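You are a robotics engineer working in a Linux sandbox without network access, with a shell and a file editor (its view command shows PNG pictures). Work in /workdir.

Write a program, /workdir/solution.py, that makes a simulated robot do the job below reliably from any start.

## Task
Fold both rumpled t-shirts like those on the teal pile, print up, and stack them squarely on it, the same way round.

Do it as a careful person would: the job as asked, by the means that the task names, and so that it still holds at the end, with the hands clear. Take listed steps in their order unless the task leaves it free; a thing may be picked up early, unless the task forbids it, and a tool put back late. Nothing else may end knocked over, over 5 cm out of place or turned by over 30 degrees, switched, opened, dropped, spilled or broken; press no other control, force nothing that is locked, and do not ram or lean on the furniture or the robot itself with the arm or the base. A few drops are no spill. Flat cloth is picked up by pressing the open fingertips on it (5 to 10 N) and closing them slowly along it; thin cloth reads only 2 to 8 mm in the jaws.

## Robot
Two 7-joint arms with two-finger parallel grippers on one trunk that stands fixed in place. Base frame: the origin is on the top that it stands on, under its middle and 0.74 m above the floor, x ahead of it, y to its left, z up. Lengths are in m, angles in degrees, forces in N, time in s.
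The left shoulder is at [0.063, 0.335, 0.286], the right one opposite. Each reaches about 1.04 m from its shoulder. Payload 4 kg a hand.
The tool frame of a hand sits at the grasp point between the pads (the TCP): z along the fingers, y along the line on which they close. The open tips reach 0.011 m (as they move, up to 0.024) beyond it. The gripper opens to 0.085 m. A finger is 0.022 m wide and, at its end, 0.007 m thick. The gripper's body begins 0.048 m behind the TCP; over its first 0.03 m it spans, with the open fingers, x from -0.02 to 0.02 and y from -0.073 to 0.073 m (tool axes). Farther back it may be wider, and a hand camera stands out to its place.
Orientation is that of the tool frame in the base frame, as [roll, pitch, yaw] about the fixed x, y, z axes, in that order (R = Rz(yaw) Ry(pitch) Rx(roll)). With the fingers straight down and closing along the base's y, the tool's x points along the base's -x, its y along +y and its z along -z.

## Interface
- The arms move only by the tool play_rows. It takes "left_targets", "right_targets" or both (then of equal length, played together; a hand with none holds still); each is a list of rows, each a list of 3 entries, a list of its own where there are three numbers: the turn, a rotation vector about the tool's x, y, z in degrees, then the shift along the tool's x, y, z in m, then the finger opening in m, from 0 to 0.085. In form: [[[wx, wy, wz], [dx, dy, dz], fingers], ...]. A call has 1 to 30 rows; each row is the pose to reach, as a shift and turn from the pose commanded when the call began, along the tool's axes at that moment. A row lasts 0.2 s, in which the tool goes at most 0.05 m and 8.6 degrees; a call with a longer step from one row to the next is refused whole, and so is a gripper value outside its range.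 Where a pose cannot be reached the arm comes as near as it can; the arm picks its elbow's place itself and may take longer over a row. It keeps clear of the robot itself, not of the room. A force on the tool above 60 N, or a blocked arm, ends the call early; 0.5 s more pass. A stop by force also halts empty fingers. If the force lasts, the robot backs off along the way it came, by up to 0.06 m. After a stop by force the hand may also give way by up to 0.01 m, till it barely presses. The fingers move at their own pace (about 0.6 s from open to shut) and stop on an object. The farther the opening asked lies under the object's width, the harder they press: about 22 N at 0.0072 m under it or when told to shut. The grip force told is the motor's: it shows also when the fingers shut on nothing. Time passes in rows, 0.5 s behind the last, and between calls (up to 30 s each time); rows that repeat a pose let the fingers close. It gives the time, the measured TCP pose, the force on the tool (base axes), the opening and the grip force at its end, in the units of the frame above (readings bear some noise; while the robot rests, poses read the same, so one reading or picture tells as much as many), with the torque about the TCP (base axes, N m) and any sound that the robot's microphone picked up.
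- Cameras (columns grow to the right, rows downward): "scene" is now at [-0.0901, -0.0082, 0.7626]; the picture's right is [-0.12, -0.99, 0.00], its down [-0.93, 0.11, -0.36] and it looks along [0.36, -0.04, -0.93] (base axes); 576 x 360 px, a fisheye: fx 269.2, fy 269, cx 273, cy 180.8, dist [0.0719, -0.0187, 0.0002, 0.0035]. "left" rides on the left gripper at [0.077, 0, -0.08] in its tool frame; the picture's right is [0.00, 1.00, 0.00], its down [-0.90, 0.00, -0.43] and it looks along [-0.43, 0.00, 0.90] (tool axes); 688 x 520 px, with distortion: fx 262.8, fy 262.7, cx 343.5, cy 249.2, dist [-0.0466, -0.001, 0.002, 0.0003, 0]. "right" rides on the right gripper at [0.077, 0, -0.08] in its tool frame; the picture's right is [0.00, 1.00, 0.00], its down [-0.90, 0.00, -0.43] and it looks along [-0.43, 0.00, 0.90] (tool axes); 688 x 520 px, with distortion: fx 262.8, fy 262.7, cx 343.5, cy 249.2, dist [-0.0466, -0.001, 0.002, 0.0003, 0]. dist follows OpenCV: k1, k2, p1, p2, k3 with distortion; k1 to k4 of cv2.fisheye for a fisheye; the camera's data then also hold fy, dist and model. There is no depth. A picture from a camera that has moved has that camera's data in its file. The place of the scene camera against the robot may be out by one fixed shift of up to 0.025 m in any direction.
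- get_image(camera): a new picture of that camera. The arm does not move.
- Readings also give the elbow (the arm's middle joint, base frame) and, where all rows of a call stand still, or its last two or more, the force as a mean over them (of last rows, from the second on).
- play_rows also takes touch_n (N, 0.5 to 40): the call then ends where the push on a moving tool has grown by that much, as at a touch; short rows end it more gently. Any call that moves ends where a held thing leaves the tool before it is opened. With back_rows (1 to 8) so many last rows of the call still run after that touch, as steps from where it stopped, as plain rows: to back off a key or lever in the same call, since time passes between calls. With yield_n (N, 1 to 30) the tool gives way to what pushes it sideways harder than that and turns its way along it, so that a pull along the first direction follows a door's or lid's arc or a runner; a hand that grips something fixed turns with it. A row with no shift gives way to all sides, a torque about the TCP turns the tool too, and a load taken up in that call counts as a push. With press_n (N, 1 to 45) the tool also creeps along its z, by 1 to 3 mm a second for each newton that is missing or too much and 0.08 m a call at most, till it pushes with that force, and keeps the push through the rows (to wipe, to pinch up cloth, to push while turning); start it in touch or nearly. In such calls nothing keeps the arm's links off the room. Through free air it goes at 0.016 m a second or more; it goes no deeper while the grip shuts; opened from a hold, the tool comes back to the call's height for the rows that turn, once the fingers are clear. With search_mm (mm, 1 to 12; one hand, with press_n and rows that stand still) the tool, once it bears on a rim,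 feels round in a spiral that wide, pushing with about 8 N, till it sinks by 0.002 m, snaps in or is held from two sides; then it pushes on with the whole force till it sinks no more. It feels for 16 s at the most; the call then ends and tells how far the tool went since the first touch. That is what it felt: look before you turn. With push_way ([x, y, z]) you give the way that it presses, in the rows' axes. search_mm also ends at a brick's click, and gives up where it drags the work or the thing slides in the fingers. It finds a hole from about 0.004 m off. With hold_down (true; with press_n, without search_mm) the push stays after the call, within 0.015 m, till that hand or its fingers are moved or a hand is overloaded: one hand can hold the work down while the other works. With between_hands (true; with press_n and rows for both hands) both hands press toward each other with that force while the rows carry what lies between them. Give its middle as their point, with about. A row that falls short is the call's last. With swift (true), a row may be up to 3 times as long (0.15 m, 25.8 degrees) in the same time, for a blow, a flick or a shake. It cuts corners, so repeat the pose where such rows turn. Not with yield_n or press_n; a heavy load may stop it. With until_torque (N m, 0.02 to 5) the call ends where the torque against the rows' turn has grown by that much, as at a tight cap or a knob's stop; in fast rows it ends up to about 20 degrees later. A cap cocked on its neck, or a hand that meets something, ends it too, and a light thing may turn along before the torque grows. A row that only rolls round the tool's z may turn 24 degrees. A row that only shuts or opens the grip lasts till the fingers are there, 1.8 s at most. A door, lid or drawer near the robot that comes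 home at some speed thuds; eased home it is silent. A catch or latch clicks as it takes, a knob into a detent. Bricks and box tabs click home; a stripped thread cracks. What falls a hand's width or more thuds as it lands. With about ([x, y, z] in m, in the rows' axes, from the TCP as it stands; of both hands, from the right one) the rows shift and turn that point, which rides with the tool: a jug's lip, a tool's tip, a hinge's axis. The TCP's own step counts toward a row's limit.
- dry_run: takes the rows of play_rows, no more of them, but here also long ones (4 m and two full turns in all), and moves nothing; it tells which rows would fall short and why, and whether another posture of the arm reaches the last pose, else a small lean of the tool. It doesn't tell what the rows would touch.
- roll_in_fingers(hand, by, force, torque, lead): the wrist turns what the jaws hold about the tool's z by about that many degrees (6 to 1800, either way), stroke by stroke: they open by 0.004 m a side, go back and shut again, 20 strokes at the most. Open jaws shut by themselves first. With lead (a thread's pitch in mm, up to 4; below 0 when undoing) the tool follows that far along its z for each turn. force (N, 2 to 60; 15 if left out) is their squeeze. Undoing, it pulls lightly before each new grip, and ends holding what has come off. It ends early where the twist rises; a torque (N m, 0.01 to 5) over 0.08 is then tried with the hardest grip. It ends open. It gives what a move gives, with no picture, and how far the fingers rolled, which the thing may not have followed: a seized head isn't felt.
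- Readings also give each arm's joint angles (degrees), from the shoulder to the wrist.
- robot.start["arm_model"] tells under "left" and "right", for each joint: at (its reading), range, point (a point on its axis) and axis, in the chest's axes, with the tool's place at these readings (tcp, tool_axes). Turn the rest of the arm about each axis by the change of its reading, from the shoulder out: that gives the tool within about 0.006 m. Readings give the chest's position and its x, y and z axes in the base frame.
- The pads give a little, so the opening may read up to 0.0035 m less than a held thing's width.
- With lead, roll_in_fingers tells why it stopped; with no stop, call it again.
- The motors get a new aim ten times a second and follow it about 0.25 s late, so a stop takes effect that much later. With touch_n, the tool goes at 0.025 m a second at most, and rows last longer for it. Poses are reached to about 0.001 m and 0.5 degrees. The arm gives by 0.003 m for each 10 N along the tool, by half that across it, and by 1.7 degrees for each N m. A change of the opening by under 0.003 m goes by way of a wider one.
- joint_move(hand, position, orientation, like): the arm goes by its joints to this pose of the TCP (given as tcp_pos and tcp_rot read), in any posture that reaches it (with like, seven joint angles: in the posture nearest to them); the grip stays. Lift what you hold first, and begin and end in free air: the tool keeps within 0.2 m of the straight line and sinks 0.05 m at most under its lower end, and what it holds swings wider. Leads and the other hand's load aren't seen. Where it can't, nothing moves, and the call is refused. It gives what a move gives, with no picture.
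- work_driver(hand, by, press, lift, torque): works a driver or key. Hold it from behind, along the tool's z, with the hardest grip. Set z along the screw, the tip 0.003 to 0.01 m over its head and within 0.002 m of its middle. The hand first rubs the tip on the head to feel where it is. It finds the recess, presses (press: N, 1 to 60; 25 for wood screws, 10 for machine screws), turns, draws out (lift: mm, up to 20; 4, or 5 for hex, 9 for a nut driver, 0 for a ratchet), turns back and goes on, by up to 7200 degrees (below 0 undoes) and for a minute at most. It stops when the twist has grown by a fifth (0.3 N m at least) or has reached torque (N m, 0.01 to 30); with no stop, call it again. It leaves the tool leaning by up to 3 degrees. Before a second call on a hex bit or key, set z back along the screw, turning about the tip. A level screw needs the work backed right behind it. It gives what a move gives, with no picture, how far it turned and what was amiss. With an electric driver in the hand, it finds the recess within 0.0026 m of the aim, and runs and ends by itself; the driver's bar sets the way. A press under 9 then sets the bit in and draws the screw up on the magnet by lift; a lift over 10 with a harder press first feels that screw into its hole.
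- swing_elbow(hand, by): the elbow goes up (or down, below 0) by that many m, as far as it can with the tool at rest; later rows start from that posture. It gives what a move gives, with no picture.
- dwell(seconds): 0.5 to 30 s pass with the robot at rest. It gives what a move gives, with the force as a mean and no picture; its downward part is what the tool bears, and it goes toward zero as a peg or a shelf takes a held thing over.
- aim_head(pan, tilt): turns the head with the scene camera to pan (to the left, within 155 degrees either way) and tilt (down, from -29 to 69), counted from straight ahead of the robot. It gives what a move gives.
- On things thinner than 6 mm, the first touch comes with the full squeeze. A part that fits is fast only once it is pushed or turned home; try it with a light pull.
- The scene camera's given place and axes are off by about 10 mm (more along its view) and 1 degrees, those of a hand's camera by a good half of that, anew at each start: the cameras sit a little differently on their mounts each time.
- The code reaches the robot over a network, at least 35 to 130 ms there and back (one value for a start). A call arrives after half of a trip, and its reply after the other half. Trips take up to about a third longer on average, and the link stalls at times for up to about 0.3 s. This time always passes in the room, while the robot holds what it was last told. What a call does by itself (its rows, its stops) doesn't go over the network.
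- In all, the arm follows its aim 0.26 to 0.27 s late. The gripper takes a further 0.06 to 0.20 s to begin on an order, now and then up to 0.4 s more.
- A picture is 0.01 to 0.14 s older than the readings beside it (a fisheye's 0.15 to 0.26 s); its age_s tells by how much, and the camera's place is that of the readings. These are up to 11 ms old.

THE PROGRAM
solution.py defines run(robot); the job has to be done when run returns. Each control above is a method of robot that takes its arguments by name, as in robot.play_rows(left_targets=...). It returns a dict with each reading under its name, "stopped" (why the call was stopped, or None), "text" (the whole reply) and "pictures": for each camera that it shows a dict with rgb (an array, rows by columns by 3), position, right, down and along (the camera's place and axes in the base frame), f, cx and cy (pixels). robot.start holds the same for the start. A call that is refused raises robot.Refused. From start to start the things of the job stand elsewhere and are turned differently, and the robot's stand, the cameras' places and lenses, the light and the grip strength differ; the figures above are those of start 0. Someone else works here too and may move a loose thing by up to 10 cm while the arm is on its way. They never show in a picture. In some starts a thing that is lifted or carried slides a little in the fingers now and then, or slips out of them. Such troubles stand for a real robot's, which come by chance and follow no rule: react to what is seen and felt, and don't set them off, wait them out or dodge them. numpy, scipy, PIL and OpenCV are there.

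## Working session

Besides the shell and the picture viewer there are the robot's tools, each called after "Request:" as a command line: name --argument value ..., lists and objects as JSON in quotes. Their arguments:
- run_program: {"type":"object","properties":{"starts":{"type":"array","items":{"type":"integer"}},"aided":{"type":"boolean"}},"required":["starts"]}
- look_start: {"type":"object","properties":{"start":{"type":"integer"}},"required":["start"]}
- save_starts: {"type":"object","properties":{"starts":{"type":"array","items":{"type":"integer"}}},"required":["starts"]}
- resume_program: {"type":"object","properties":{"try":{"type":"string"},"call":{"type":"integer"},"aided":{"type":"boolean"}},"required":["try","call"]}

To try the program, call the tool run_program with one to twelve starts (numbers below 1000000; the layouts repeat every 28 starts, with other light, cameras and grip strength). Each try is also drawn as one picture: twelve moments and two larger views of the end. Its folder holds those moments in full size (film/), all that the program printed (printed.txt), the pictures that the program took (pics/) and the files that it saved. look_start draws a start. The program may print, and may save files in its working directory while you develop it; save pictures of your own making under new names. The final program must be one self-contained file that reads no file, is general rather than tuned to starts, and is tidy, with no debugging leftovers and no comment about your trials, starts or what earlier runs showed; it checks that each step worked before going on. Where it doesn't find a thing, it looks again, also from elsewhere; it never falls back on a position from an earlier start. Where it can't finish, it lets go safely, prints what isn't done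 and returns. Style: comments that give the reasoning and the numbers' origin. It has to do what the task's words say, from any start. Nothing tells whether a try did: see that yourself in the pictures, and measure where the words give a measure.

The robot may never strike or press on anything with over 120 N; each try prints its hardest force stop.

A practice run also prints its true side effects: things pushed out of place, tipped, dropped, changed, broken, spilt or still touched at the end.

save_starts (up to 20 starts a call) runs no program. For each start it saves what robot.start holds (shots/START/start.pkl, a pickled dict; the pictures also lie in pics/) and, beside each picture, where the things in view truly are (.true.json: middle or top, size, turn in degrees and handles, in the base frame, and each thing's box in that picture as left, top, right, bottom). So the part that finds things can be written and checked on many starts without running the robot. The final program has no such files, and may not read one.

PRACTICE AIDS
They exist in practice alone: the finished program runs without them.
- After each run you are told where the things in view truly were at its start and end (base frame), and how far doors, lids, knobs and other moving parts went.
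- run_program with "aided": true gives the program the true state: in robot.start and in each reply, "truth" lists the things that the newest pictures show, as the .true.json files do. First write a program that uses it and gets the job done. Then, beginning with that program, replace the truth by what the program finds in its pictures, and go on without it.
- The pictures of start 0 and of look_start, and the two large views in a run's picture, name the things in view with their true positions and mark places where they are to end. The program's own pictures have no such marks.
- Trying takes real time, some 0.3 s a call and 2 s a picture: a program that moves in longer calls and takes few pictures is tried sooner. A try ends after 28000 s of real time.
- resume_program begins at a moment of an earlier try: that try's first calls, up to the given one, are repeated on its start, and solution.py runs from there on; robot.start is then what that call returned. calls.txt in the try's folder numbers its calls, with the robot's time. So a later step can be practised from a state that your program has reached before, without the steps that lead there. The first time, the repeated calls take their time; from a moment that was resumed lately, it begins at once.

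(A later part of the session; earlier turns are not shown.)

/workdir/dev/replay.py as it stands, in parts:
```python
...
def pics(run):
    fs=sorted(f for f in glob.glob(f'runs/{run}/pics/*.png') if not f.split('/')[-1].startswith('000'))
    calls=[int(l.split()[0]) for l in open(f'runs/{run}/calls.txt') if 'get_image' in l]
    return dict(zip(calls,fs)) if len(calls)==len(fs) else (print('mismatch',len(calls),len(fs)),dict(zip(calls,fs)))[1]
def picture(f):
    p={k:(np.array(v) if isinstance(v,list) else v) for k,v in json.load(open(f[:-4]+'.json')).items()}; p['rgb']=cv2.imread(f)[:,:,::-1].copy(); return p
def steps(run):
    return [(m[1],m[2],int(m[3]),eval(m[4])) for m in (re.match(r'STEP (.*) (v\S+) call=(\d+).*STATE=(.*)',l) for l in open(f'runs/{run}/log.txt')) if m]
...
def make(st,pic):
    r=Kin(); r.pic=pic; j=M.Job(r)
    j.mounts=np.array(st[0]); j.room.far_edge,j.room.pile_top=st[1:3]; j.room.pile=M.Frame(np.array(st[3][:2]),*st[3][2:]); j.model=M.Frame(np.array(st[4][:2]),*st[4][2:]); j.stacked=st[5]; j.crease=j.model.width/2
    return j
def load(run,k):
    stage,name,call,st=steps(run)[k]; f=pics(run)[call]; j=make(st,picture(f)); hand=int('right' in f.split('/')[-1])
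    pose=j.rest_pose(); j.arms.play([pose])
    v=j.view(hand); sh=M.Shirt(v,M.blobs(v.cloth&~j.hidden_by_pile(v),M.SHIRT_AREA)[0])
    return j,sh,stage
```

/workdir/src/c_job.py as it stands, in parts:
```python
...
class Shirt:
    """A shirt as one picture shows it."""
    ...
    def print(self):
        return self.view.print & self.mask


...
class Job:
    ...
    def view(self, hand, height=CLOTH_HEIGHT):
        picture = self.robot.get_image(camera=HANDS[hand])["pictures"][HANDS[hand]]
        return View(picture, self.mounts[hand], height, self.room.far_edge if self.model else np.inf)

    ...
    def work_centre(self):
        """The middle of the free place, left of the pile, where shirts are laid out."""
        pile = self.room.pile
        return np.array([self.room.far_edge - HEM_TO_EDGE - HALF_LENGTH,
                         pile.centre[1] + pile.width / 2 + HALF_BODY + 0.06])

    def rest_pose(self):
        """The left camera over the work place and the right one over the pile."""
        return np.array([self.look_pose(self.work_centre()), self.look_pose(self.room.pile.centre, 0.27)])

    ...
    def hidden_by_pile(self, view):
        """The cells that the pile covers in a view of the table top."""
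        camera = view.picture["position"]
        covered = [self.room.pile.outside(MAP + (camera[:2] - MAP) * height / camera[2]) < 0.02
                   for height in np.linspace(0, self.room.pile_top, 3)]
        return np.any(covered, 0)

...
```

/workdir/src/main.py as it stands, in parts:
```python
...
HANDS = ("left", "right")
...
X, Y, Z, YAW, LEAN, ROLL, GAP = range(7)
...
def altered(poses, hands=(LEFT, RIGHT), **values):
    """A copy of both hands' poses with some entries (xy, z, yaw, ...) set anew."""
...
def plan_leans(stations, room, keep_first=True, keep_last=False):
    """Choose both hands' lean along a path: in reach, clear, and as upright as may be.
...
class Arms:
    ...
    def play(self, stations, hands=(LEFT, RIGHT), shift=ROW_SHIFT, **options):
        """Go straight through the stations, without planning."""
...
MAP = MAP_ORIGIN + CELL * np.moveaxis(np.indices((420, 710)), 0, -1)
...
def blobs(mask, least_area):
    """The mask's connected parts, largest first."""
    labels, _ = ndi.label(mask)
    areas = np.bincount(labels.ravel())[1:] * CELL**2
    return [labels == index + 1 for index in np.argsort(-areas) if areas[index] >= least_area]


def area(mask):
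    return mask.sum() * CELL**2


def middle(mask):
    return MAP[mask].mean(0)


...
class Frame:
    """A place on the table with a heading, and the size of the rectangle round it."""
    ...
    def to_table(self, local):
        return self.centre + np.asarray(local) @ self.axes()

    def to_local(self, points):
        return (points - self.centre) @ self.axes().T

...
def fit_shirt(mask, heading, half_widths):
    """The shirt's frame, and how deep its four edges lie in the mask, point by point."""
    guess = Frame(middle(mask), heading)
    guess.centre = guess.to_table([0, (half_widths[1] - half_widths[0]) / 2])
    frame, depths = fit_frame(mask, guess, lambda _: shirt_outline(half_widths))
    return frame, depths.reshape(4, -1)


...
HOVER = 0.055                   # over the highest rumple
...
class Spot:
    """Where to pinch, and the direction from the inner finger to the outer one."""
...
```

```bash
cd /workdir && SKIP=2 W=300 H=300 python3 dev/sheet.py /tmp/a.png 6 runs/015_start0 runs/015_start1 runs/015_start8 runs/015_start17 runs/015_start5 ; cat dev/mock.py dev/replay.py dev/sheet.py; ls runs | tail -30
```

```text
import sys,pickle,cv2,numpy as np,json,time
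sys.path[:0]=['dev','src']
import main as M, tab
from scipy.spatial.transform import Rotation as R
from scipy import ndimage as ndi
BROWN=np.array([150,108,68.])
def sprite(pic,at,z=0.005,cut=None):
    v=M.View(pic,np.zeros(6),z); bl=M.blobs(v.cloth,0.015); m=min(bl,key=lambda b:np.linalg.norm(M.middle(b)-at))
    rgb=v.rgb*(BROWN/np.median(v.rgb[v.table],0)); return np.dstack([rgb,m*255.]).astype('f4')
def P(r,i): return pickle.load(open(f'runs/{r}/pics.pkl','rb'))[i][1]
def load():
    S={}
    S['A']=sprite(P('013_start1',0),[.23,.15]); S['B']=sprite(P('013_start1',1),[.21,-.56])
    S['open']=sprite(P('008_start8',0),[.3,.11]); S['flat']=sprite(P('008_start8',2),[.35,.11])
    S['one side']=sprite(P('009_start8',0),[.35,.11]); S['strip']=sprite(P('010_start8',0),[.35,.11])
    S['pile']=sprite(pickle.load(open('shots/0/start.pkl','rb'))['pictures']['left'],[.44,-.2],0.035)
    S['strip'][...,3]*=abs(M.MAP[...,1]-.109)<.087
    return S
class Mock:
    class Refused(Exception): pass
    def __init__(s,i,S):
        s.i=i; s.S=S; s.start=pickle.load(open(f'shots/{i}/start.pkl','rb')); s.t=0; s.rows=0
        th=json.load(open(f'shots/{i}/pics/000_scene.true.json'))['things']
        s.pile=np.array(max((t for t in th if 'folded' in t['name']),key=lambda t:t['centre'][2])['centre'][:2]); s.off=s.pile-[.443,-.196]
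        s.p={h:np.array(s.start[h+'_tcp_pos']) for h in M.HANDS}; s.R={h:R.from_euler('xyz',s.start[h+'_tcp_rot'],degrees=True) for h in M.HANDS}; s.g={h:.085 for h in M.HANDS}
        s.things={}
        for k,n in enumerate('AB'):
            a1,x1,y1=tab.TAB[1][1][k]; a,x,y=tab.TAB[i][1][k]; s.things[n]=(n,np.array([x1,y1]),a-a1,np.array([x,y]),0.005)
        s.things['pile']=('pile',M.middle(S['pile'][...,3]>0),0,s.pile,0.038)
        rng=np.random.default_rng(i); s.err={h:rng.normal(size=6)*([.003]*3+[.006]*3) for h in M.HANDS}
        c=s.start['pictures']['left']; K=np.array([[c['f'],0,c['cx']],[0,c['fy'],c['cy']],[0,0,1.]]); s.c=c
        uv=np.moveaxis(np.indices((520,688))[::-1],0,-1).astype('f4').reshape(-1,1,2)
        s.rays=np.dstack([cv2.undistortPoints(uv,K,np.array(c['dist'])).reshape(520,688,2),np.ones((520,688))]).astype('f4')
    def reply(s,st=None):
        r={'stopped':st,'text':'','t':round(s.t,1)}
        for h in M.HANDS:
            r.update({h+'_tcp_pos':s.p[h].tolist(),h+'_tcp_rot':s.R[h].as_euler('xyz',degrees=True).tolist(),h+'_wrist_force':[0,0,0],h+'_gripper_width':max(s.g[h],.0035),h+'_finger_force':0,h+'_joint angles':[0]*7,h+'_elbow':[0,0,0]})
        return r
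    def play_rows(s,**k):
        st=None
        for h in M.HANDS:
            rows=k.get(h+'_targets')
            if not rows: continue
            assert 1<=len(rows)<=30
            if 'touch_n' in k: rows=rows[:4]; st='touch'
            p0,R0=s.p[h],s.R[h]
            for w,d,g in rows:
                p,Q=p0+R0.apply(d),R0*R.from_rotvec(w,degrees=True)
                assert np.linalg.norm(p-s.p[h])<=0.05,np.linalg.norm(p-s.p[h]); assert np.degrees((Q*s.R[h].inv()).magnitude())<=8.6; assert 0<=g<=.085
                s.p[h],s.R[h],s.g[h]=p,Q,g
            n=len(rows)
        s.t+=0.2*n+0.6
        return s.reply(st)
    def joint_move(s,**k): return s.reply()
    def get_image(s,camera):
        A=s.R[camera].as_matrix(); C=A@np.array([[0,1,0],[-.9023,0,-.431],[-.431,0,.9023]]).T
        pic=dict(s.c,position=s.p[camera]+A@[.077,0,-.08],right=C[:,0],down=C[:,1],along=C[:,2])
        pos,ax=M.camera_pose(pic,s.err[camera]); d=s.rays@ax.T.astype('f4'); d[...,2]=np.minimum(d[...,2],-1e-3)
        hit=lambda z:(pos[:2]+d[...,:2]*((z-pos[2])/d[...,2:])).astype('f4')
        G=hit(0)-s.off; im=np.where(((G[...,0]<.63)&(G[...,0]>-.08)&(G[...,1]<.41)&(G[...,1]>-.82))[...,None],BROWN,[150,150,145.])
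        for n,c0,a,c,z in sorted(s.things.values(),key=lambda t:t[4]):
            L=((hit(z)-c)@np.array([M.unit(a),M.unit(a+90)]).T+c0-M.MAP_ORIGIN)/M.CELL
            w=cv2.remap(s.S[n],L[...,1].astype('f4'),L[...,0].astype('f4'),cv2.INTER_LINEAR); al=w[...,3:]/255; im=im*(1-al)+w[...,:3]*al
        pic['rgb']=im.clip(0,255).astype('u1'); s.t+=.1
        return dict(s.reply(),pictures={camera:pic})
def trial(i,S,verbose=False):
    r=Mock(i,S); out=[]; st={'k':'A'}
    J=type('J',(M.Job,),{})
    def next_step(s,shirt,stage):
        t0=time.process_time(); t1=r.t
        new=M.Job.next_step(s,shirt,stage); k=st['k']; w=s.work_centre()
        if new=='stacked': del r.things[k]; st['k']='B'; r.things['pile']=r.things['pile'][:4]+(s.room.pile_top-.005,)
        elif new=='sides': r.things[k]=('strip' if r.things[k][0]=='one side' else 'one side',np.array([.356,.109]),0,w,.005)
        elif new=='folded': r.things[k]=('pile',r.things['pile'][1],0,w+[.1,0],0.01)
        else: r.things[k]=(new,np.array([.356,.109]),0,w+([-.02,0] if new=='open' else 0),.005)
        out.append(f'{new}:{r.t-t1:.0f}s/{time.process_time()-t0:.1f}'); return new
    def pinch(s,down,hands):
        if verbose: print('   ',np.round(down[hands][:,[0,1,3,4,5]],3).tolist())
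        M.Job.pinch(s,down,hands)
    J.next_step=next_step; J.pinch=pinch
    j=J(r)
    try:
        j.survey(); out.append(f'survey {r.t:.0f}s e={np.round(1000*(j.room.pile.centre-r.pile),1)} top={j.room.pile_top:.3f} edge={j.room.far_edge:.3f} {j.model.length:.3f}x{j.model.width:.3f} h={j.model.heading:.1f}')
        j.do_shirt(); j.do_shirt()
    except (M.Stuck,M.Setback) as e: out.append('FAIL '+str(e))
    print(i,f't={r.t:.0f}',*out,flush=True)
if __name__=='__main__':
    S=load()
    for i in eval(sys.argv[1]): trial(i,S,len(sys.argv)>2)
"""Offline: load the picture + STATE of a STEP of a run and give Job/Shirt objects with a kinematic mock robot."""
import sys,re,glob,json,cv2,numpy as np,pickle
sys.path[:0]=['dev','src']
import main as M, mock
from scipy.spatial.transform import Rotation as R
def pics(run):
    fs=sorted(f for f in glob.glob(f'runs/{run}/pics/*.png') if not f.split('/')[-1].startswith('000'))
    calls=[int(l.split()[0]) for l in open(f'runs/{run}/calls.txt') if 'get_image' in l]
    return dict(zip(calls,fs)) if len(calls)==len(fs) else (print('mismatch',len(calls),len(fs)),dict(zip(calls,fs)))[1]
def picture(f):
    p={k:(np.array(v) if isinstance(v,list) else v) for k,v in json.load(open(f[:-4]+'.json')).items()}; p['rgb']=cv2.imread(f)[:,:,::-1].copy(); return p
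def steps(run):
    return [(m[1],m[2],int(m[3]),eval(m[4])) for m in (re.match(r'STEP (.*) (v\S+) call=(\d+).*STATE=(.*)',l) for l in open(f'runs/{run}/log.txt')) if m]
class Kin(mock.Mock):
    def __init__(s):
        s.start=pickle.load(open('shots/0/start.pkl','rb')); s.t=0
        s.p={h:np.array(s.start[h+'_tcp_pos']) for h in M.HANDS}; s.R={h:R.from_euler('xyz',s.start[h+'_tcp_rot'],degrees=True) for h in M.HANDS}; s.g={h:.085 for h in M.HANDS}
    def get_image(s,camera): return dict(s.reply(),pictures={camera:s.pic})
    def joint_move(s,**k): return s.reply()
def make(st,pic):
    r=Kin(); r.pic=pic; j=M.Job(r)
    j.mounts=np.array(st[0]); j.room.far_edge,j.room.pile_top=st[1:3]; j.room.pile=M.Frame(np.array(st[3][:2]),*st[3][2:]); j.model=M.Frame(np.array(st[4][:2]),*st[4][2:]); j.stacked=st[5]; j.crease=j.model.width/2
    return j
def load(run,k):
    stage,name,call,st=steps(run)[k]; f=pics(run)[call]; j=make(st,picture(f)); hand=int('right' in f.split('/')[-1])
    pose=j.rest_pose(); j.arms.play([pose])
    v=j.view(hand); sh=M.Shirt(v,M.blobs(v.cloth&~j.hidden_by_pile(v),M.SHIRT_AREA)[0])
    return j,sh,stage
import sys,glob,cv2,numpy as np,os
# usage: sheet.py out cols item...  item = run dir (all its v pictures from the 'first'-th on, one row) or a glob
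out,cols=sys.argv[1],int(sys.argv[2])
W,H=int(os.environ.get('W',280)),int(os.environ.get('H',300)); skip=int(os.environ.get('SKIP',1))
def tile(f):
    c=np.zeros((H,W,3),'u1')
    if f is None: return c
    im=cv2.imread(f); b=os.path.basename(f)
    if b.startswith('v') and not os.environ.get('FULL'):
        hsv=cv2.cvtColor(im,cv2.COLOR_BGR2HSV); m=((hsv[...,0]>70)&(hsv[...,0]<100)&(hsv[...,1]>90)).astype('u1')
        n,l,st,ce=cv2.connectedComponentsWithStats(m); want=(360,130) if 'pile' in b else (210,200)
        ok=[k for k in range(1,n) if st[k,4]>2500] or [0]
        k=min(ok,key=lambda k:np.hypot(*(ce[k]-want))); x,y,w,h,_=st[k]; r=80 if 'pile' in b or ('folded' in b and max(w,h)<140) else 125
        cx,cy=x+w//2,y+h//2; rh=int(r*H/W); im=np.pad(im,((200,200),(200,200),(0,0)))[cy+200-rh:cy+200+rh,cx+200-r:cx+200+r]
    s=min(W/im.shape[1],H/im.shape[0]); im=cv2.resize(im,None,fx=s,fy=s,interpolation=cv2.INTER_CUBIC)[:H,:W]
    c[:im.shape[0],:im.shape[1]]=im
    cv2.putText(c,f.split('/')[-2].split('start')[1]+' '+b[:-4],(3,14),0,0.5,(255,255,255),1); return c
fs=[]
for p in sys.argv[3:]:
    if os.path.isdir(p):
        g=sorted(glob.glob(p+'/v*.png'))[skip:]
        g=[f for i,f in enumerate(g) if not('pile' in f and i and 'folded' in g[i-1] and i+1<len(g) and not os.environ.get('ALL'))]
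        fs+=g+[None]*(-len(g)%cols)
    else: fs+=sorted(glob.glob(p))
fs+=[None]*(-len(fs)%cols); ims=[tile(f) for f in fs]
cv2.imwrite(out,np.vstack([np.hstack(ims[i:i+cols]) for i in range(0,len(ims),cols)]))
009_start8
010_start8
011_start8
012_start8
013_start1
013_start11
013_start12
013_start17
013_start18
013_start2
013_start20
013_start22
013_start6
013_start8
014_start0
014_start1
014_start17
014_start2
014_start24
014_start5
014_start8
014_start9
015_start0
015_start1
015_start12
015_start17
015_start24
015_start5
015_start8
015_start9
```

View /tmp/a.png

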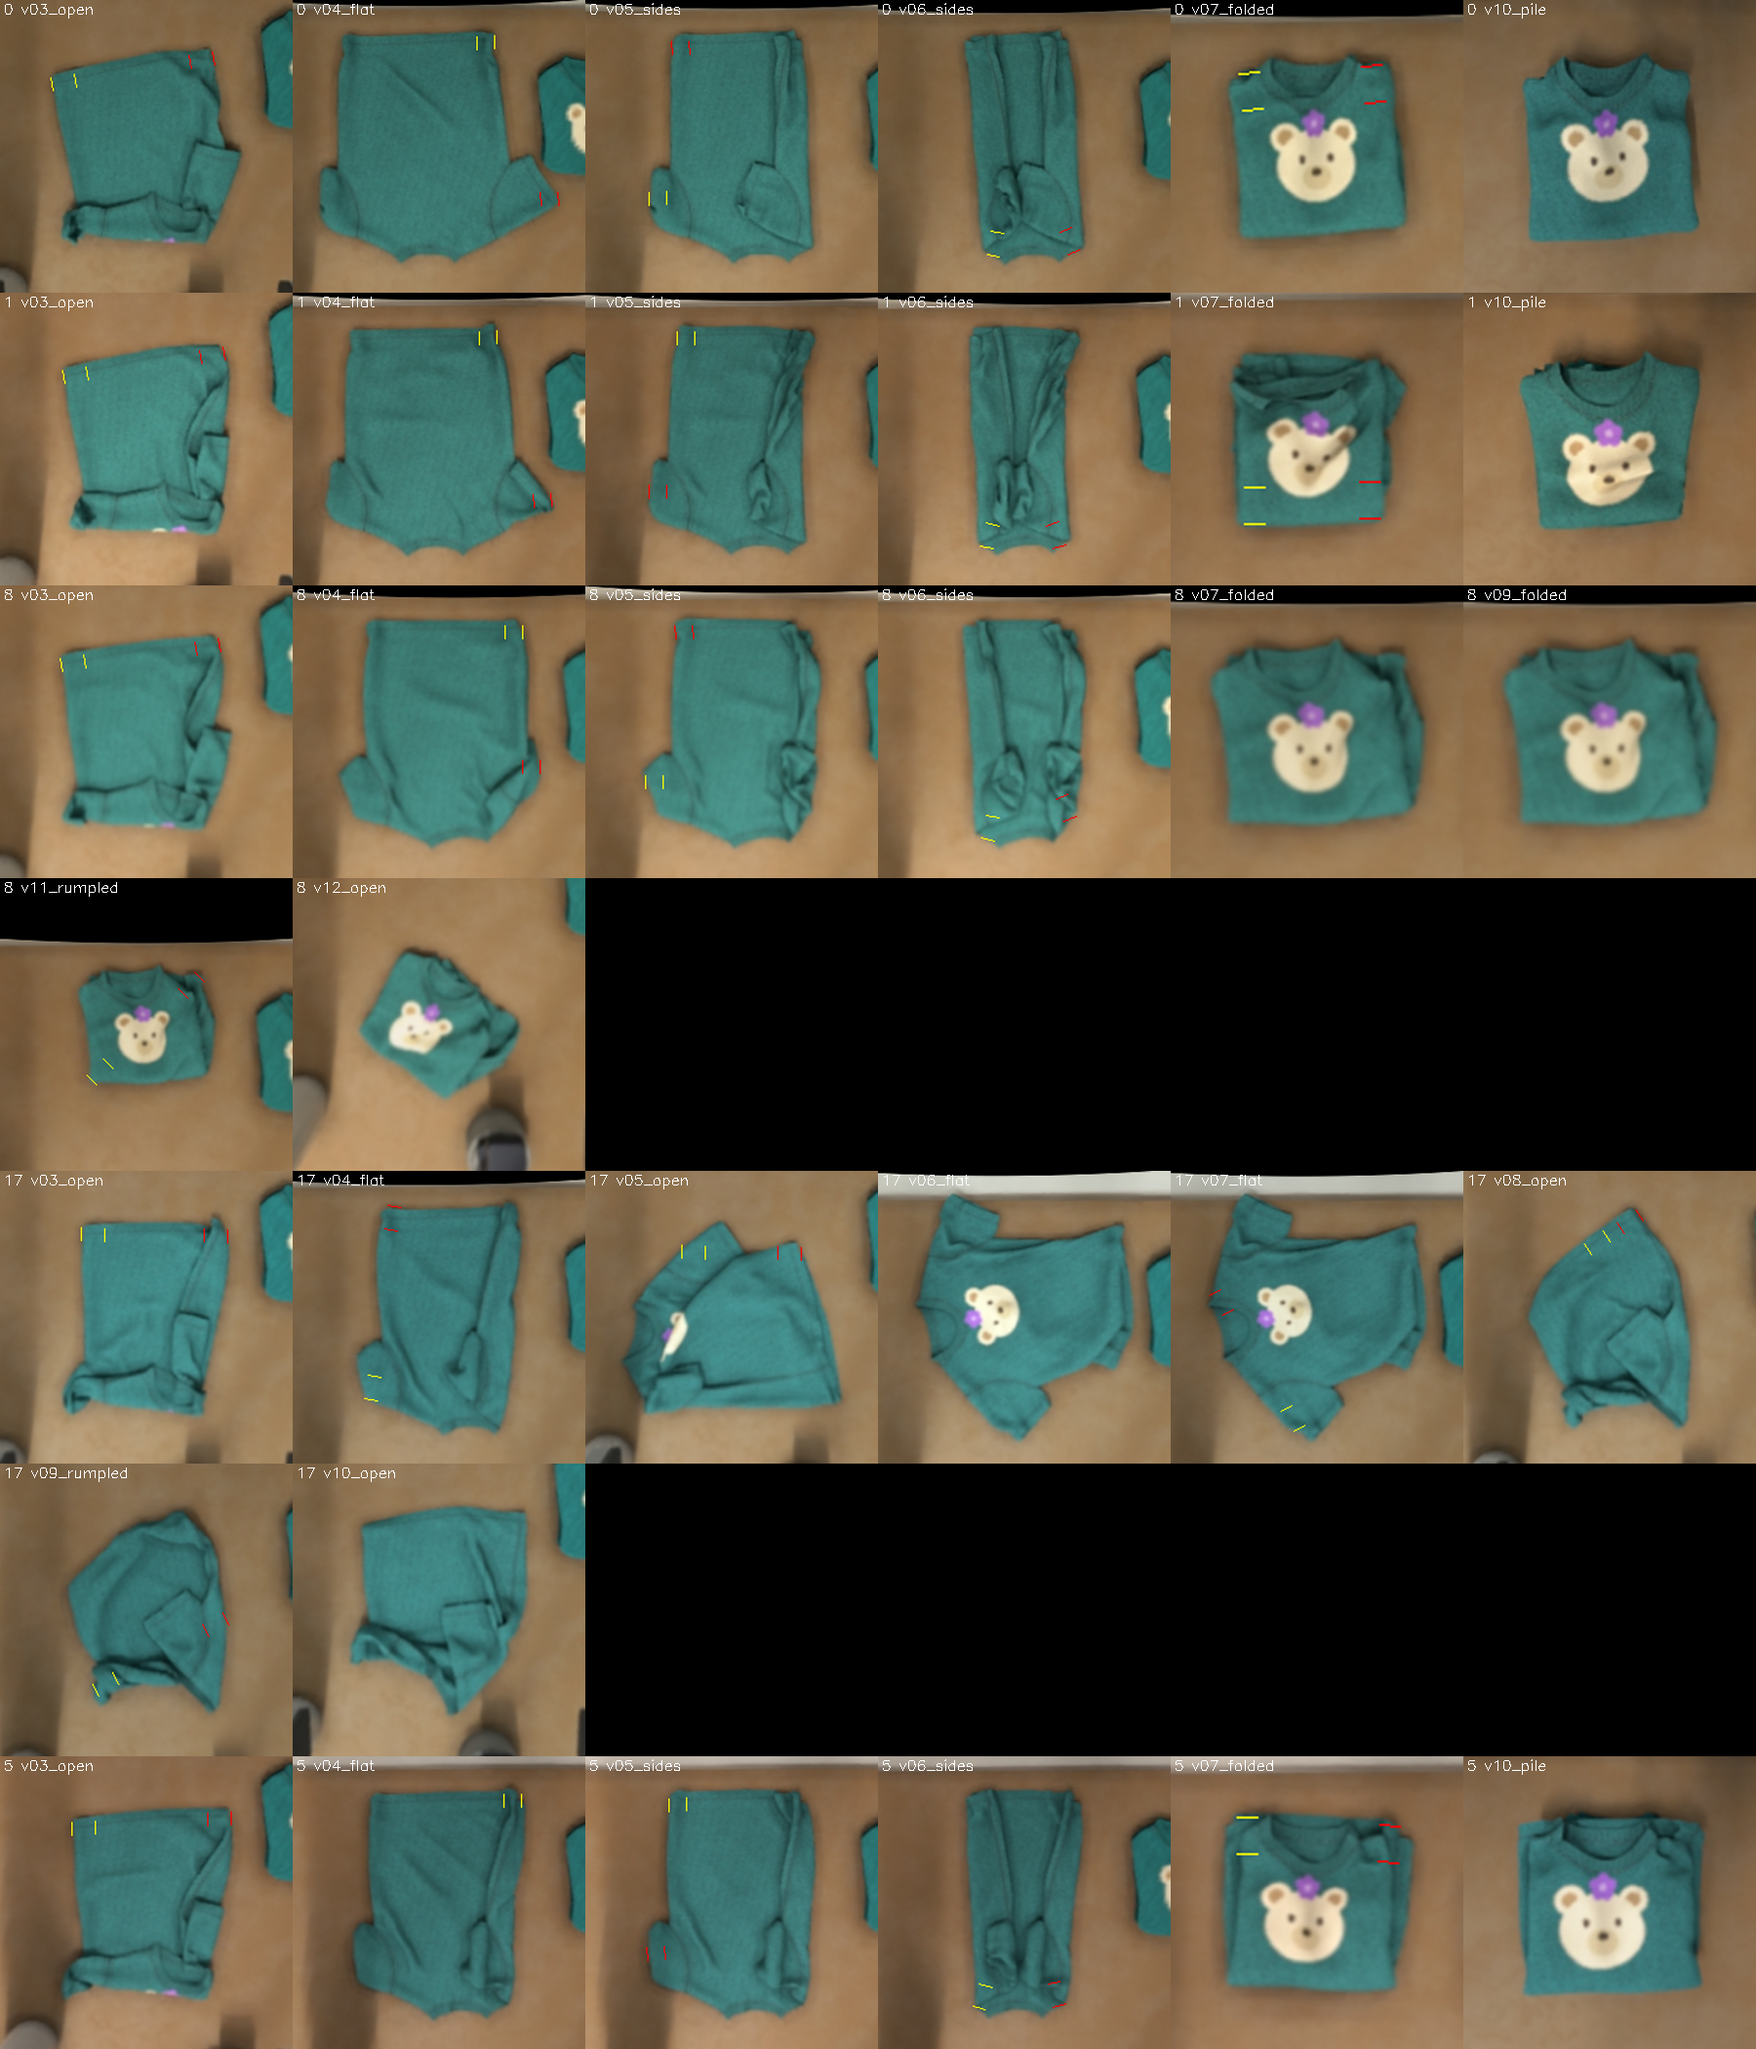

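```bash
cd /workdir && cat > /tmp/fl.py <<'EOF'
import sys; sys.path[:0]=['dev','src']
from replay import *
import os
def loadw(run,k):
    stage,name,call,st=steps(run)[k]; f=pics(run)[call]; j=make(st,picture(f)); hand=int('right' in f.split('/')[-1])
    j.arms.play([j.rest_pose()]); v=j.view(hand); bl=M.blobs(v.cloth&~j.hidden_by_pile(v),M.SHIRT_AREA)
    return j,M.Shirt(v,min(bl,key=lambda b:np.linalg.norm(M.middle(b)-j.work_centre()))),stage
for run in sorted(os.listdir('runs')):
    if run[:3] not in ('014','015'): continue
    try: S=steps(run)
    except Exception as e: print(run,e); continue
    for k,s in enumerate(S):
        if s[0]!='flat': continue
        j,sh,_=loadw(run,k)
        f,d=M.fit_shirt(sh.mask,0,[.14,.14]); L=f.to_local(M.MAP[sh.mask])
        sl=[((L[:,1]*sd>.145)&(L[:,0]<0.03)).sum()*4e-6 for sd in (1,-1)]; mx=[(L[:,1]*sd).max() for sd in (1,-1)]
        print(run,s[1],np.round(f.centre-j.work_centre(),3),round(f.heading,1),'mean',np.round(1000*d.mean(1)),'abs',np.round(1000*abs(d).mean(1)),'sleeve',np.round(sl,4),np.round(mx,3),'area',round(M.area(sh.mask),3),'print',round(M.area(sh.print),4))
EOF
python3 /tmp/fl.py; sed -i 's/    v=j.view(hand); sh=M.Shirt(v,M.blobs(v.cloth&~j.hidden_by_pile(v),M.SHIRT_AREA)\[0\])/    v=j.view(hand); sh=M.Shirt(v,min(M.blobs(v.cloth\&~j.hidden_by_pile(v),M.SHIRT_AREA),key=lambda b:np.linalg.norm(M.middle(b)-v.picture["position"][:2])))/' dev/replay.py; tail -4 dev/replay.py; cat runs/015_start1/log.txt | cut -c1-260 | sed -n 1,200p | grep -v '^ #' 
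```

```text
014_start2 v06_flat.png [ 0.006 -0.004] 0.1 mean [-0.  1. -1. -0.] abs [1. 3. 3. 3.] sleeve [0.0034 0.0024] [0.177 0.169] area 0.11 print 0.0
014_start2 v17_flat.png [ 0.009 -0.   ] -0.9 mean [-1. -0.  1. -3.] abs [1. 2. 2. 6.] sleeve [0.0025 0.0075] [0.171 0.298] area 0.113 print 0.0
014_start5 v12_flat.png [-0.003  0.045] -6.3 mean [ -6.  -0.  74. -16.] abs [ 9.  2. 74. 21.] sleeve [0.     0.0091] [0.144 0.269] area 0.114 print 0.0068
014_start9 v06_flat.png [ 0.004 -0.008] -1.1 mean [-1. -3. -4. -9.] abs [1. 3. 4. 9.] sleeve [0.0024 0.0002] [0.178 0.151] area 0.101 print 0.0
014_start9 v10_flat.png [ 0.003 -0.003] 0.2 mean [-2.  0. -0. -7.] abs [2. 2. 3. 7.] sleeve [0.0031 0.0031] [0.184 0.19 ] area 0.107 print 0.0
014_start9 v14_flat.png [ 0.002 -0.004] 0.1 mean [-1.  0. -1. -3.] abs [1. 2. 3. 4.] sleeve [0.0033 0.0019] [0.187 0.167] area 0.108 print 0.0
015_start0 v04_flat.png [ 0.005 -0.005] 2.6 mean [-0. -0. -2. -0.] abs [1. 3. 4. 3.] sleeve [0.0033 0.0056] [0.178 0.227] area 0.112 print 0.0
015_start1 v04_flat.png [ 0.01  -0.004] 1.8 mean [-1.  0. -2. -3.] abs [2. 3. 4. 4.] sleeve [0.0031 0.0038] [0.179 0.205] area 0.109 print 0.0
015_start12 v04_flat.png [ 0.014 -0.002] 1.6 mean [-0.  4.  1.  1.] abs [1. 4. 1. 2.] sleeve [0.0046 0.0018] [0.193 0.168] area 0.112 print 0.0
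015_start17 v04_flat.png [ 0.013 -0.024] 2.4 mean [ -2.  -1. -41. -10.] abs [ 3.  2. 41. 11.] sleeve [0.003 0.   ] [0.18  0.107] area 0.087 print 0.0
015_start17 v06_flat.png [0.039 0.033] 9.5 mean [-23.  -6.  30. -21.] abs [30. 10. 43. 24.] sleeve [0.     0.0075] [0.153 0.216] area 0.097 print 0.0067
015_start17 v07_flat.png [0.034 0.038] 0.4 mean [-23.  -2.  48. -23.] abs [28.  7. 50. 24.] sleeve [0.0001 0.0064] [0.153 0.215] area 0.097 print 0.0067
015_start24 v04_flat.png [ 0.006 -0.011] 2.5 mean [-2.  1.  0. -4.] abs [3. 2. 3. 5.] sleeve [0.0031 0.0014] [0.18  0.164] area 0.107 print 0.0
015_start5 v04_flat.png [ 0.009 -0.009] 2.4 mean [ -1.  -1. -20.  -6.] abs [ 1.  1. 20.  6.] sleeve [0.0026 0.    ] [0.172 0.13 ] area 0.094 print 0.0
015_start8 v04_flat.png [ 0.008 -0.002] -0.2 mean [-1. -2. -2. -7.] abs [1. 2. 2. 7.] sleeve [0.0023 0.001 ] [0.178 0.16 ] area 0.103 print 0.0
015_start9 v04_flat.png [0.007 0.001] 0.3 mean [-2. -2. -5. -8.] abs [2. 2. 5. 8.] sleeve [0.002 0.002] [0.175 0.174] area 0.103 print 0.0
    stage,name,call,st=steps(run)[k]; f=pics(run)[call]; j=make(st,picture(f)); hand=int('right' in f.split('/')[-1])
    pose=j.rest_pose(); j.arms.play([pose])
    v=j.view(hand); sh=M.Shirt(v,min(M.blobs(v.cloth&~j.hidden_by_pile(v),M.SHIRT_AREA),key=lambda b:np.linalg.norm(M.middle(b)-v.picture["position"][:2])))
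    return j,sh,stage
start 1 (0.025, -1, -0.003, 0.04)
FIT [0.441, -0.209, -0.322, 0.181, 0.169] mean [0, 0, 0, 0] abs [2, 2, 2, 3]
FIT [0.441, -0.197, 0.472, 0.186, 0.169] mean [0, 0, 1, 0] abs [3, 2, 2, 2]
PILE Frame(centre=array([ 0.44103513, -0.19748899]), heading=np.float64(0.4715007033268651), length=np.float64(0.18637462386410222), width=np.float64(0.16867205442014785)) 0.0020967037
SURVEY Room(far_edge=np.float64(0.628), pile=Frame(centre=array([ 0.44103513, -0.19748899]), heading=np.float64(0.4715007033268651), length=np.float64(0.18637462386410222), width=np.float64(0.16867205442014785)), pile_top=np.float64(0.040464398726341416)) [[0.
STEP rumpled v02_rumpled.png call=18 t=31.9 area=0.060 print=0.0015 STATE=[[[0.00451, 0.00315, 0.00487, 0.0008, -0.00474, -0.00104], [-0.00253, 0.00231, -0.00042, 0.00092, -0.00745, 0.00106]], 0.628, 0.0405, [0.441, -0.1975, 0.4715, 0.1864, 0.1687], [0.441, -0
PINCH rumpled [[0.308, 0.26, 189.819, 0.0, 0.0], [0.344, 0.052, 189.819, 0.0, 0.0]] w [7.5, 4.3]
     !! stopped in row 6 (right hand): the force on the tool changed by as much as was asked; the commanded pose now lies on the row's line, as far along as the tool got
SPAN 0.221
STEP open v03_open.png call=28 t=53.4 area=0.079 print=0.0002 STATE=[[[0.00451, 0.00315, 0.00487, 0.0008, -0.00474, -0.00104], [-0.00253, 0.00231, -0.00042, 0.00092, -0.00745, 0.00106]], 0.628, 0.0405, [0.441, -0.1975, 0.4715, 0.1864, 0.1687], [0.441, -0.1975,
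PINCH open [[0.416, 0.216, 188.267, 0.0, 0.0], [0.45, -0.018, 188.267, 0.0, 0.0]] w [4.7, 4.3]
     !! stopped in row 4 (right hand): the force on the tool changed by as much as was asked; the commanded pose now lies on the row's line, as far along as the tool got
SPAN 0.213
STEP flat v04_flat.png call=38 t=74.8 area=0.109 print=0.0000 STATE=[[[0.00451, 0.00315, 0.00487, 0.0008, -0.00474, -0.00104], [-0.00253, 0.00231, -0.00042, 0.00092, -0.00745, 0.00106]], 0.628, 0.0405, [0.441, -0.1975, 0.4715, 0.1864, 0.1687], [0.441, -0.1975,
FIT [0.393, 0.083, 1.838, 0.0, 0.0] mean [-1, 0, -2, -3] abs [2, 3, 4, 4]
PINCH flat [[0.294, -0.11, 181.838, 0.0, 0.0], [0.572, -0.017, 181.838, 20.0, 0.0]] w [3.6, 3.1]
STEP sides v05_sides.png call=46 t=92.1 area=0.087 print=0.0000 STATE=[[[0.00451, 0.00315, 0.00487, 0.0008, -0.00474, -0.00104], [-0.00253, 0.00231, -0.00042, 0.00092, -0.00745, 0.00106]], 0.628, 0.0405, [0.441, -0.1975, 0.4715, 0.1864, 0.1687], [0.441, -0.197
FIT [0.398, 0.08, -0.411, 0.0, 0.0] mean [-2, -1, -51, -6] abs [3, 3, 51, 6]
FIT [0.399, 0.078, 0.272, 0.0, 0.0] mean [-1, 0, 1, -4] abs [1, 3, 3, 4]
FIT [0.399, 0.138, -3.182, 0.0, 0.0] mean [0, 6, 1, -7] abs [2, 7, 2, 14]
FIT [0.399, 0.079, 1.639, 0.0, 0.0] mean [-2, 53, 2, -2] abs [2, 53, 4, 3]
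PINCH sides [[0.311, 0.241, 180.272, 5.0, 0.0], [0.573, 0.194, 180.272, 20.0, 0.0]] w [6.8, 3.2]
STEP sides v06_sides.png call=54 t=110.0 area=0.060 print=0.0000 STATE=[[[0.00451, 0.00315, 0.00487, 0.0008, -0.00474, -0.00104], [-0.00253, 0.00231, -0.00042, 0.00092, -0.00745, 0.00106]], 0.628, 0.0405, [0.441, -0.1975, 0.4715, 0.1864, 0.1687], [0.441, -0.19
FIT [0.396, 0.04, -5.124, 0.0, 0.0] mean [-15, -4, -109, -14] abs [15, 6, 109, 18]
FIT [0.395, 0.05, -8.354, 0.0, 0.0] mean [-3, -9, -39, -8] abs [4, 10, 39, 9]
FIT [0.401, 0.097, 9.162, 0.0, 0.0] mean [-7, -19, -28, -8] abs [8, 19, 28, 9]
FIT [0.402, 0.082, 1.35, 0.0, 0.0] mean [-3, -3, -6, -3] abs [3, 3, 9, 3]
PINCH sides [[0.237, 0.136, 256.35, 0.0, 0.0], [0.239, 0.023, 106.35, -5.0, 0.0]] w [3.4, 3.9]
STEP folded v07_folded.png call=63 t=129.3 area=0.031 print=0.0058 STATE=[[[0.00451, 0.00315, 0.00487, 0.0008, -0.00474, -0.00104], [-0.00253, 0.00231, -0.00042, 0.00092, -0.00745, 0.00106]], 0.628, 0.0405, [0.441, -0.1975, 0.4715, 0.1864, 0.1687], [0.441, -0.
FIT [0.473, 0.084, -0.366, 0.185, 0.17] mean [0, 0, 0, 1] abs [2, 2, 1, 4]
FIT [0.441, -0.197, 0.392, 0.186, 0.169] mean [0, 0, 1, 0] abs [2, 2, 2, 2]
FIT [0.472, 0.075, -0.029, 0.175, 0.173] mean [0, 0, 1, 1] abs [2, 1, 3, 4]
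PILE Frame(centre=array([ 0.44106806, -0.19741732]), heading=np.float64(0.39242038164980814), length=np.float64(0.18622216966248475), width=np.float64(0.16881286513675844)) 0.001994581
PINCH folded [[0.402, 0.147, 269.634, -5.0, 4.0], [0.408, 0.021, 89.634, 0.0, -4.0]] w [9.3, 8.8]
FIT [0.442, -0.196, 4.348, 0.179, 0.17] mean [-1, 0, 1, 2] abs [3, 1, 3, 7]
PILE Frame(centre=array([ 0.44194471, -0.19606204]), heading=np.float64(4.3476469648958105), length=np.float64(0.17861461136956103), width=np.float64(0.16985802524001764)) 0.0032811363
```

```bash
cd /workdir && cat > /tmp/sp.py <<'EOF'
import sys; sys.path[:0]=['dev','src']
from replay import *
from main import *
j,sh,_=load('015_start1',2)
work=j.work_centre(); print(work)
def test(side,lat,shift0,shift1,drag,over=0.04):
    frame=Frame(work+[0,shift0],0); goal=Frame(work+[0,shift1],0)
    held=np.array([[-0.08,side*lat],[0.173,side*0.125]])
    L=side*held[:,1]+0.22
    def route(poses,spots):
        hands=list(spots); end=goal.to_table(held)
        st=lambda back,z: altered(poses,hands,xy=end-np.outer(back+0*L,[0,side]),z=z)
        return [altered(poses,hands,z=0.06),st(0.55*L,0.8*L),st(L+drag,L+over),st(L+drag-0.02,L),st(L-0.08,L-0.08),st(0.04,0.03),st(0,0.011)]
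    out=[]
    for turn in (0,90,45,135):
        for hands in ((0,1),(1,0)):
            spots={h:Spot(p,turn) for h,p in zip(hands,frame.to_table(held))}
            best=None
            for yaws in itertools.product((90,270),repeat=2):
                down=j.rest_pose()
                ok=True
                for (h,s),ny in zip(spots.items(),yaws):
                    yaw=ny+(s.outward+90-ny+90)%180-90; down[h]=[*s.point,0,yaw,0,0,s.gap]
                p=plan_leans([altered(down,spots,z=HOVER),down,*route(down,spots)],j.room,keep_first=False)
                if best is None or p.cost<best[0]: best=(p.cost,p.excess,down[:,YAW],abs(p.path[:,:,LEAN]).max(0))
            out.append(f"  turn {turn} sleeve hand {HANDS[hands[0]]}: cost {best[0]:.0f} ex {best[1]:.3f} yaw {best[2]} lean {best[3]}")
    print(side,lat,shift0,shift1,drag); print('\n'.join(out))
test(1,0.165,0,0.05,0.06)
test(-1,0.21,0.05,0,0.05)
test(-1,0.21,0.05,0,0.01,0.02)
EOF
python3 /tmp/sp.py
```

```text
[0.383   0.08685]
1 0.165 0 0.05 0.06
  turn 0 sleeve hand left: cost 4 ex 0.000 yaw [90. 90.] lean [10. 15.]
  turn 0 sleeve hand right: cost 4 ex 0.000 yaw [ 90. 270.] lean [30.  5.]
  turn 90 sleeve hand left: cost 12 ex 0.002 yaw [180. 180.] lean [25. 20.]
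  turn 90 sleeve hand right: cost 10 ex 0.000 yaw [180. 180.] lean [30. 25.]
  turn 45 sleeve hand left: cost 661 ex 0.057 yaw [135. 315.] lean [10. 15.]
  turn 45 sleeve hand right: cost 4 ex 0.000 yaw [135. 135.] lean [20. 10.]
  turn 135 sleeve hand left: cost 3 ex 0.000 yaw [225. 225.] lean [10. 15.]
  turn 135 sleeve hand right: cost 670 ex 0.084 yaw [225. 225.] lean [40. 55.]
-1 0.21 0.05 0 0.05
  turn 0 sleeve hand left: cost 15 ex 0.000 yaw [90. 90.] lean [ 0. 55.]
  turn 0 sleeve hand right: cost 10 ex 0.000 yaw [ 90. 270.] lean [25. 40.]
  turn 90 sleeve hand left: cost 1140 ex 0.123 yaw [180. 180.] lean [55. 45.]
  turn 90 sleeve hand right: cost 1255 ex 0.121 yaw [180. 180.] lean [55. 55.]
  turn 45 sleeve hand left: cost 3923 ex 0.182 yaw [135. 315.] lean [10. 55.]
  turn 45 sleeve hand right: cost 216 ex 0.045 yaw [135. 135.] lean [ 0. 55.]
  turn 135 sleeve hand left: cost 11 ex 0.000 yaw [ 45. 225.] lean [ 0. 45.]
  turn 135 sleeve hand right: cost 22 ex 0.002 yaw [ 45. 225.] lean [25. 55.]
-1 0.21 0.05 0 0.01
  turn 0 sleeve hand left: cost 11 ex 0.000 yaw [90. 90.] lean [ 0. 50.]
  turn 0 sleeve hand right: cost 5 ex 0.000 yaw [ 90. 270.] lean [10. 30.]
  turn 90 sleeve hand left: cost 244 ex 0.061 yaw [  0. 180.] lean [50. 50.]
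  turn 90 sleeve hand right: cost 488 ex 0.077 yaw [180. 180.] lean [50. 55.]
  turn 45 sleeve hand left: cost 2847 ex 0.158 yaw [135. 135.] lean [10. 50.]
  turn 45 sleeve hand right: cost 31 ex 0.009 yaw [135. 135.] lean [ 0. 55.]
  turn 135 sleeve hand left: cost 8 ex 0.000 yaw [ 45. 225.] lean [ 0. 40.]
  turn 135 sleeve hand right: cost 12 ex 0.000 yaw [ 45. 225.] lean [15. 50.]
```

```bash
cd /workdir && grep -h -i -E "left the tool|slid|slip" runs/*/log.txt | cut -c1-200 | sort | uniq -c; grep -l "left the tool" runs/*/log.txt; grep "Setback" runs/01[345]*/log.txt | cut -c1-170; python3 -c "
import json; print([t for t in json.load(open('shots/0/pics/000_scene.true.json'))['things']])"
```

```text
      1      !! stopped in row 6 (left hand): the held thing left the tool; the commanded pose is now the measured one
      1      stopped in row 3 (left hand): the held thing left the tool; the commanded pose is now the measured one
      1      stopped in row 4 (right hand): the held thing left the tool; the commanded pose is now the measured one
      1 PRINT Setback: stopped in row 6 (left hand): the held thing left the tool; the commanded pose is now the measured one.
runs/008_start12/log.txt
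runs/009_start8/log.txt
runs/015_start17/log.txt
runs/014_start0/log.txt:PRINT Setback: an arm fell short of its goal.
runs/014_start0/log.txt:PRINT Setback: an arm fell short of its goal.
runs/014_start0/log.txt:PRINT Setback: an arm fell short of its goal.
runs/014_start0/log.txt:PRINT Setback: an arm fell short of its goal.
runs/014_start0/log.txt:PRINT Setback: an arm fell short of its goal.
runs/014_start0/log.txt:PRINT Setback: an arm fell short of its goal.
runs/014_start0/log.txt:PRINT Setback: an arm fell short of its goal.
runs/014_start0/log.txt:PRINT Setback: an arm fell short of its goal.
runs/014_start0/log.txt:PRINT Setback: an arm fell short of its goal.
runs/014_start1/log.txt:PRINT Setback: an arm fell short of its goal.
runs/014_start1/log.txt:PRINT Setback: an arm fell short of its goal.
runs/014_start1/log.txt:PRINT Setback: an arm fell short of its goal.
runs/014_start1/log.txt:PRINT Setback: an arm fell short of its goal.
runs/014_start1/log.txt:PRINT Setback: an arm fell short of its goal.
runs/014_start1/log.txt:PRINT Setback: an arm fell short of its goal.
runs/014_start1/log.txt:PRINT Setback: an arm fell short of its goal.
runs/014_start1/log.txt:PRINT Setback: an arm fell short of its goal.
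runs/014_start1/log.txt:PRINT Setback: an arm fell short of its goal.
runs/014_start17/log.txt:PRINT Setback: an arm fell short of its goal.
runs/014_start17/log.txt:PRINT Setback: an arm fell short of its goal.
runs/014_start17/log.txt:PRINT Setback: an arm fell short of its goal.
runs/014_start17/log.txt:PRINT Setback: an arm fell short of its goal.
runs/014_start17/log.txt:PRINT Setback: an arm fell short of its goal.
runs/014_start17/log.txt:PRINT Setback: an arm fell short of its goal.
runs/014_start17/log.txt:PRINT Setback: an arm fell short of its goal.
runs/014_start17/log.txt:PRINT Setback: an arm fell short of its goal.
runs/014_start17/log.txt:PRINT Setback: an arm fell short of its goal.
runs/014_start24/log.txt:PRINT Setback: an arm fell short of its goal.
runs/014_start24/log.txt:PRINT Setback: an arm fell short of its goal.
runs/014_start24/log.txt:PRINT Setback: an arm fell short of its goal.
runs/014_start24/log.txt:PRINT Setback: an arm fell short of its goal.
runs/014_start24/log.txt:PRINT Setback: an arm fell short of its goal.
runs/014_start24/log.txt:PRINT Setback: an arm fell short of its goal.
runs/014_start24/log.txt:PRINT Setback: an arm fell short of its goal.
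runs/014_start24/log.txt:PRINT Setback: an arm fell short of its goal.
runs/014_start24/log.txt:PRINT Setback: an arm fell short of its goal.
runs/014_start5/log.txt:PRINT Setback: there is no clear way for the hands.
runs/014_start5/log.txt:PRINT Setback: there is no clear way for the hands.
runs/014_start5/log.txt:PRINT Setback: there is no clear way for the hands.
runs/014_start5/log.txt:PRINT Setback: there is no clear way for the hands.
runs/014_start5/log.txt:PRINT Setback: there is no clear way for the hands.
runs/014_start5/log.txt:PRINT Setback: there is no clear way for the hands.
runs/014_start8/log.txt:PRINT Setback: an arm fell short of its goal.
runs/014_start8/log.txt:PRINT Setback: an arm fell short of its goal.
runs/014_start8/log.txt:PRINT Setback: an arm fell short of its goal.
runs/014_start8/log.txt:PRINT Setback: an arm fell short of its goal.
runs/014_start8/log.txt:PRINT Setback: an arm fell short of its goal.
runs/014_start8/log.txt:PRINT Setback: an arm fell short of its goal.
runs/014_start8/log.txt:PRINT Setback: an arm fell short of its goal.
runs/014_start8/log.txt:PRINT Setback: an arm fell short of its goal.
runs/014_start8/log.txt:PRINT Setback: an arm fell short of its goal.
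runs/014_start9/log.txt:PRINT Setback: a hand holds no cloth.
runs/015_start17/log.txt:PRINT Setback: an arm fell short of its goal.
runs/015_start17/log.txt:PRINT Setback: stopped in row 6 (left hand): the held thing left the tool; the commanded pose is now the measured one.
runs/015_start8/log.txt:PRINT Setback: the cloth is out of reach.
runs/015_start8/log.txt:PRINT Setback: the cloth is out of reach.
[{'name': 'teal t-shirt', 'centre': [0.218, 0.154, 0.009], 'corners': [[0.048, 0.247, 0.002], [0.034, 0.06, 0.015], [0.344, 0.043, 0.001], [0.374, 0.221, 0.003]], 'top_z': 0.043, 'box': [170, 134, 247, 250]}, {'name': 'teal t-shirt', 'centre': [0.155, -0.59, 0.009], 'corners': [[0.282, -0.447, 0.007], [-0.001, -0.527, 0.007], [0.035, -0.744, 0.006], [0.27, -0.73, 0.002]], 'top_z': 0.038, 'box': [393, 129, 483, 229]}, {'name': 'folded teal t-shirt', 'centre': [0.443, -0.196, 0.03], 'size': [0.18, 0.199, 0.02], 'yaw': -89.0, 'tilt': 0, 'foot_top_z': [0.02, 0.041], 'box': [285, 79, 343, 129]}, {'name': 'folded teal t-shirt', 'centre': [0.45, -0.202, 0.01], 'size': [0.18, 0.199, 0.02], 'yaw': -91.0, 'tilt': 0, 'foot_top_z': [-0.002, 0.022], 'box': [292, 121, 342, 130]}]
```

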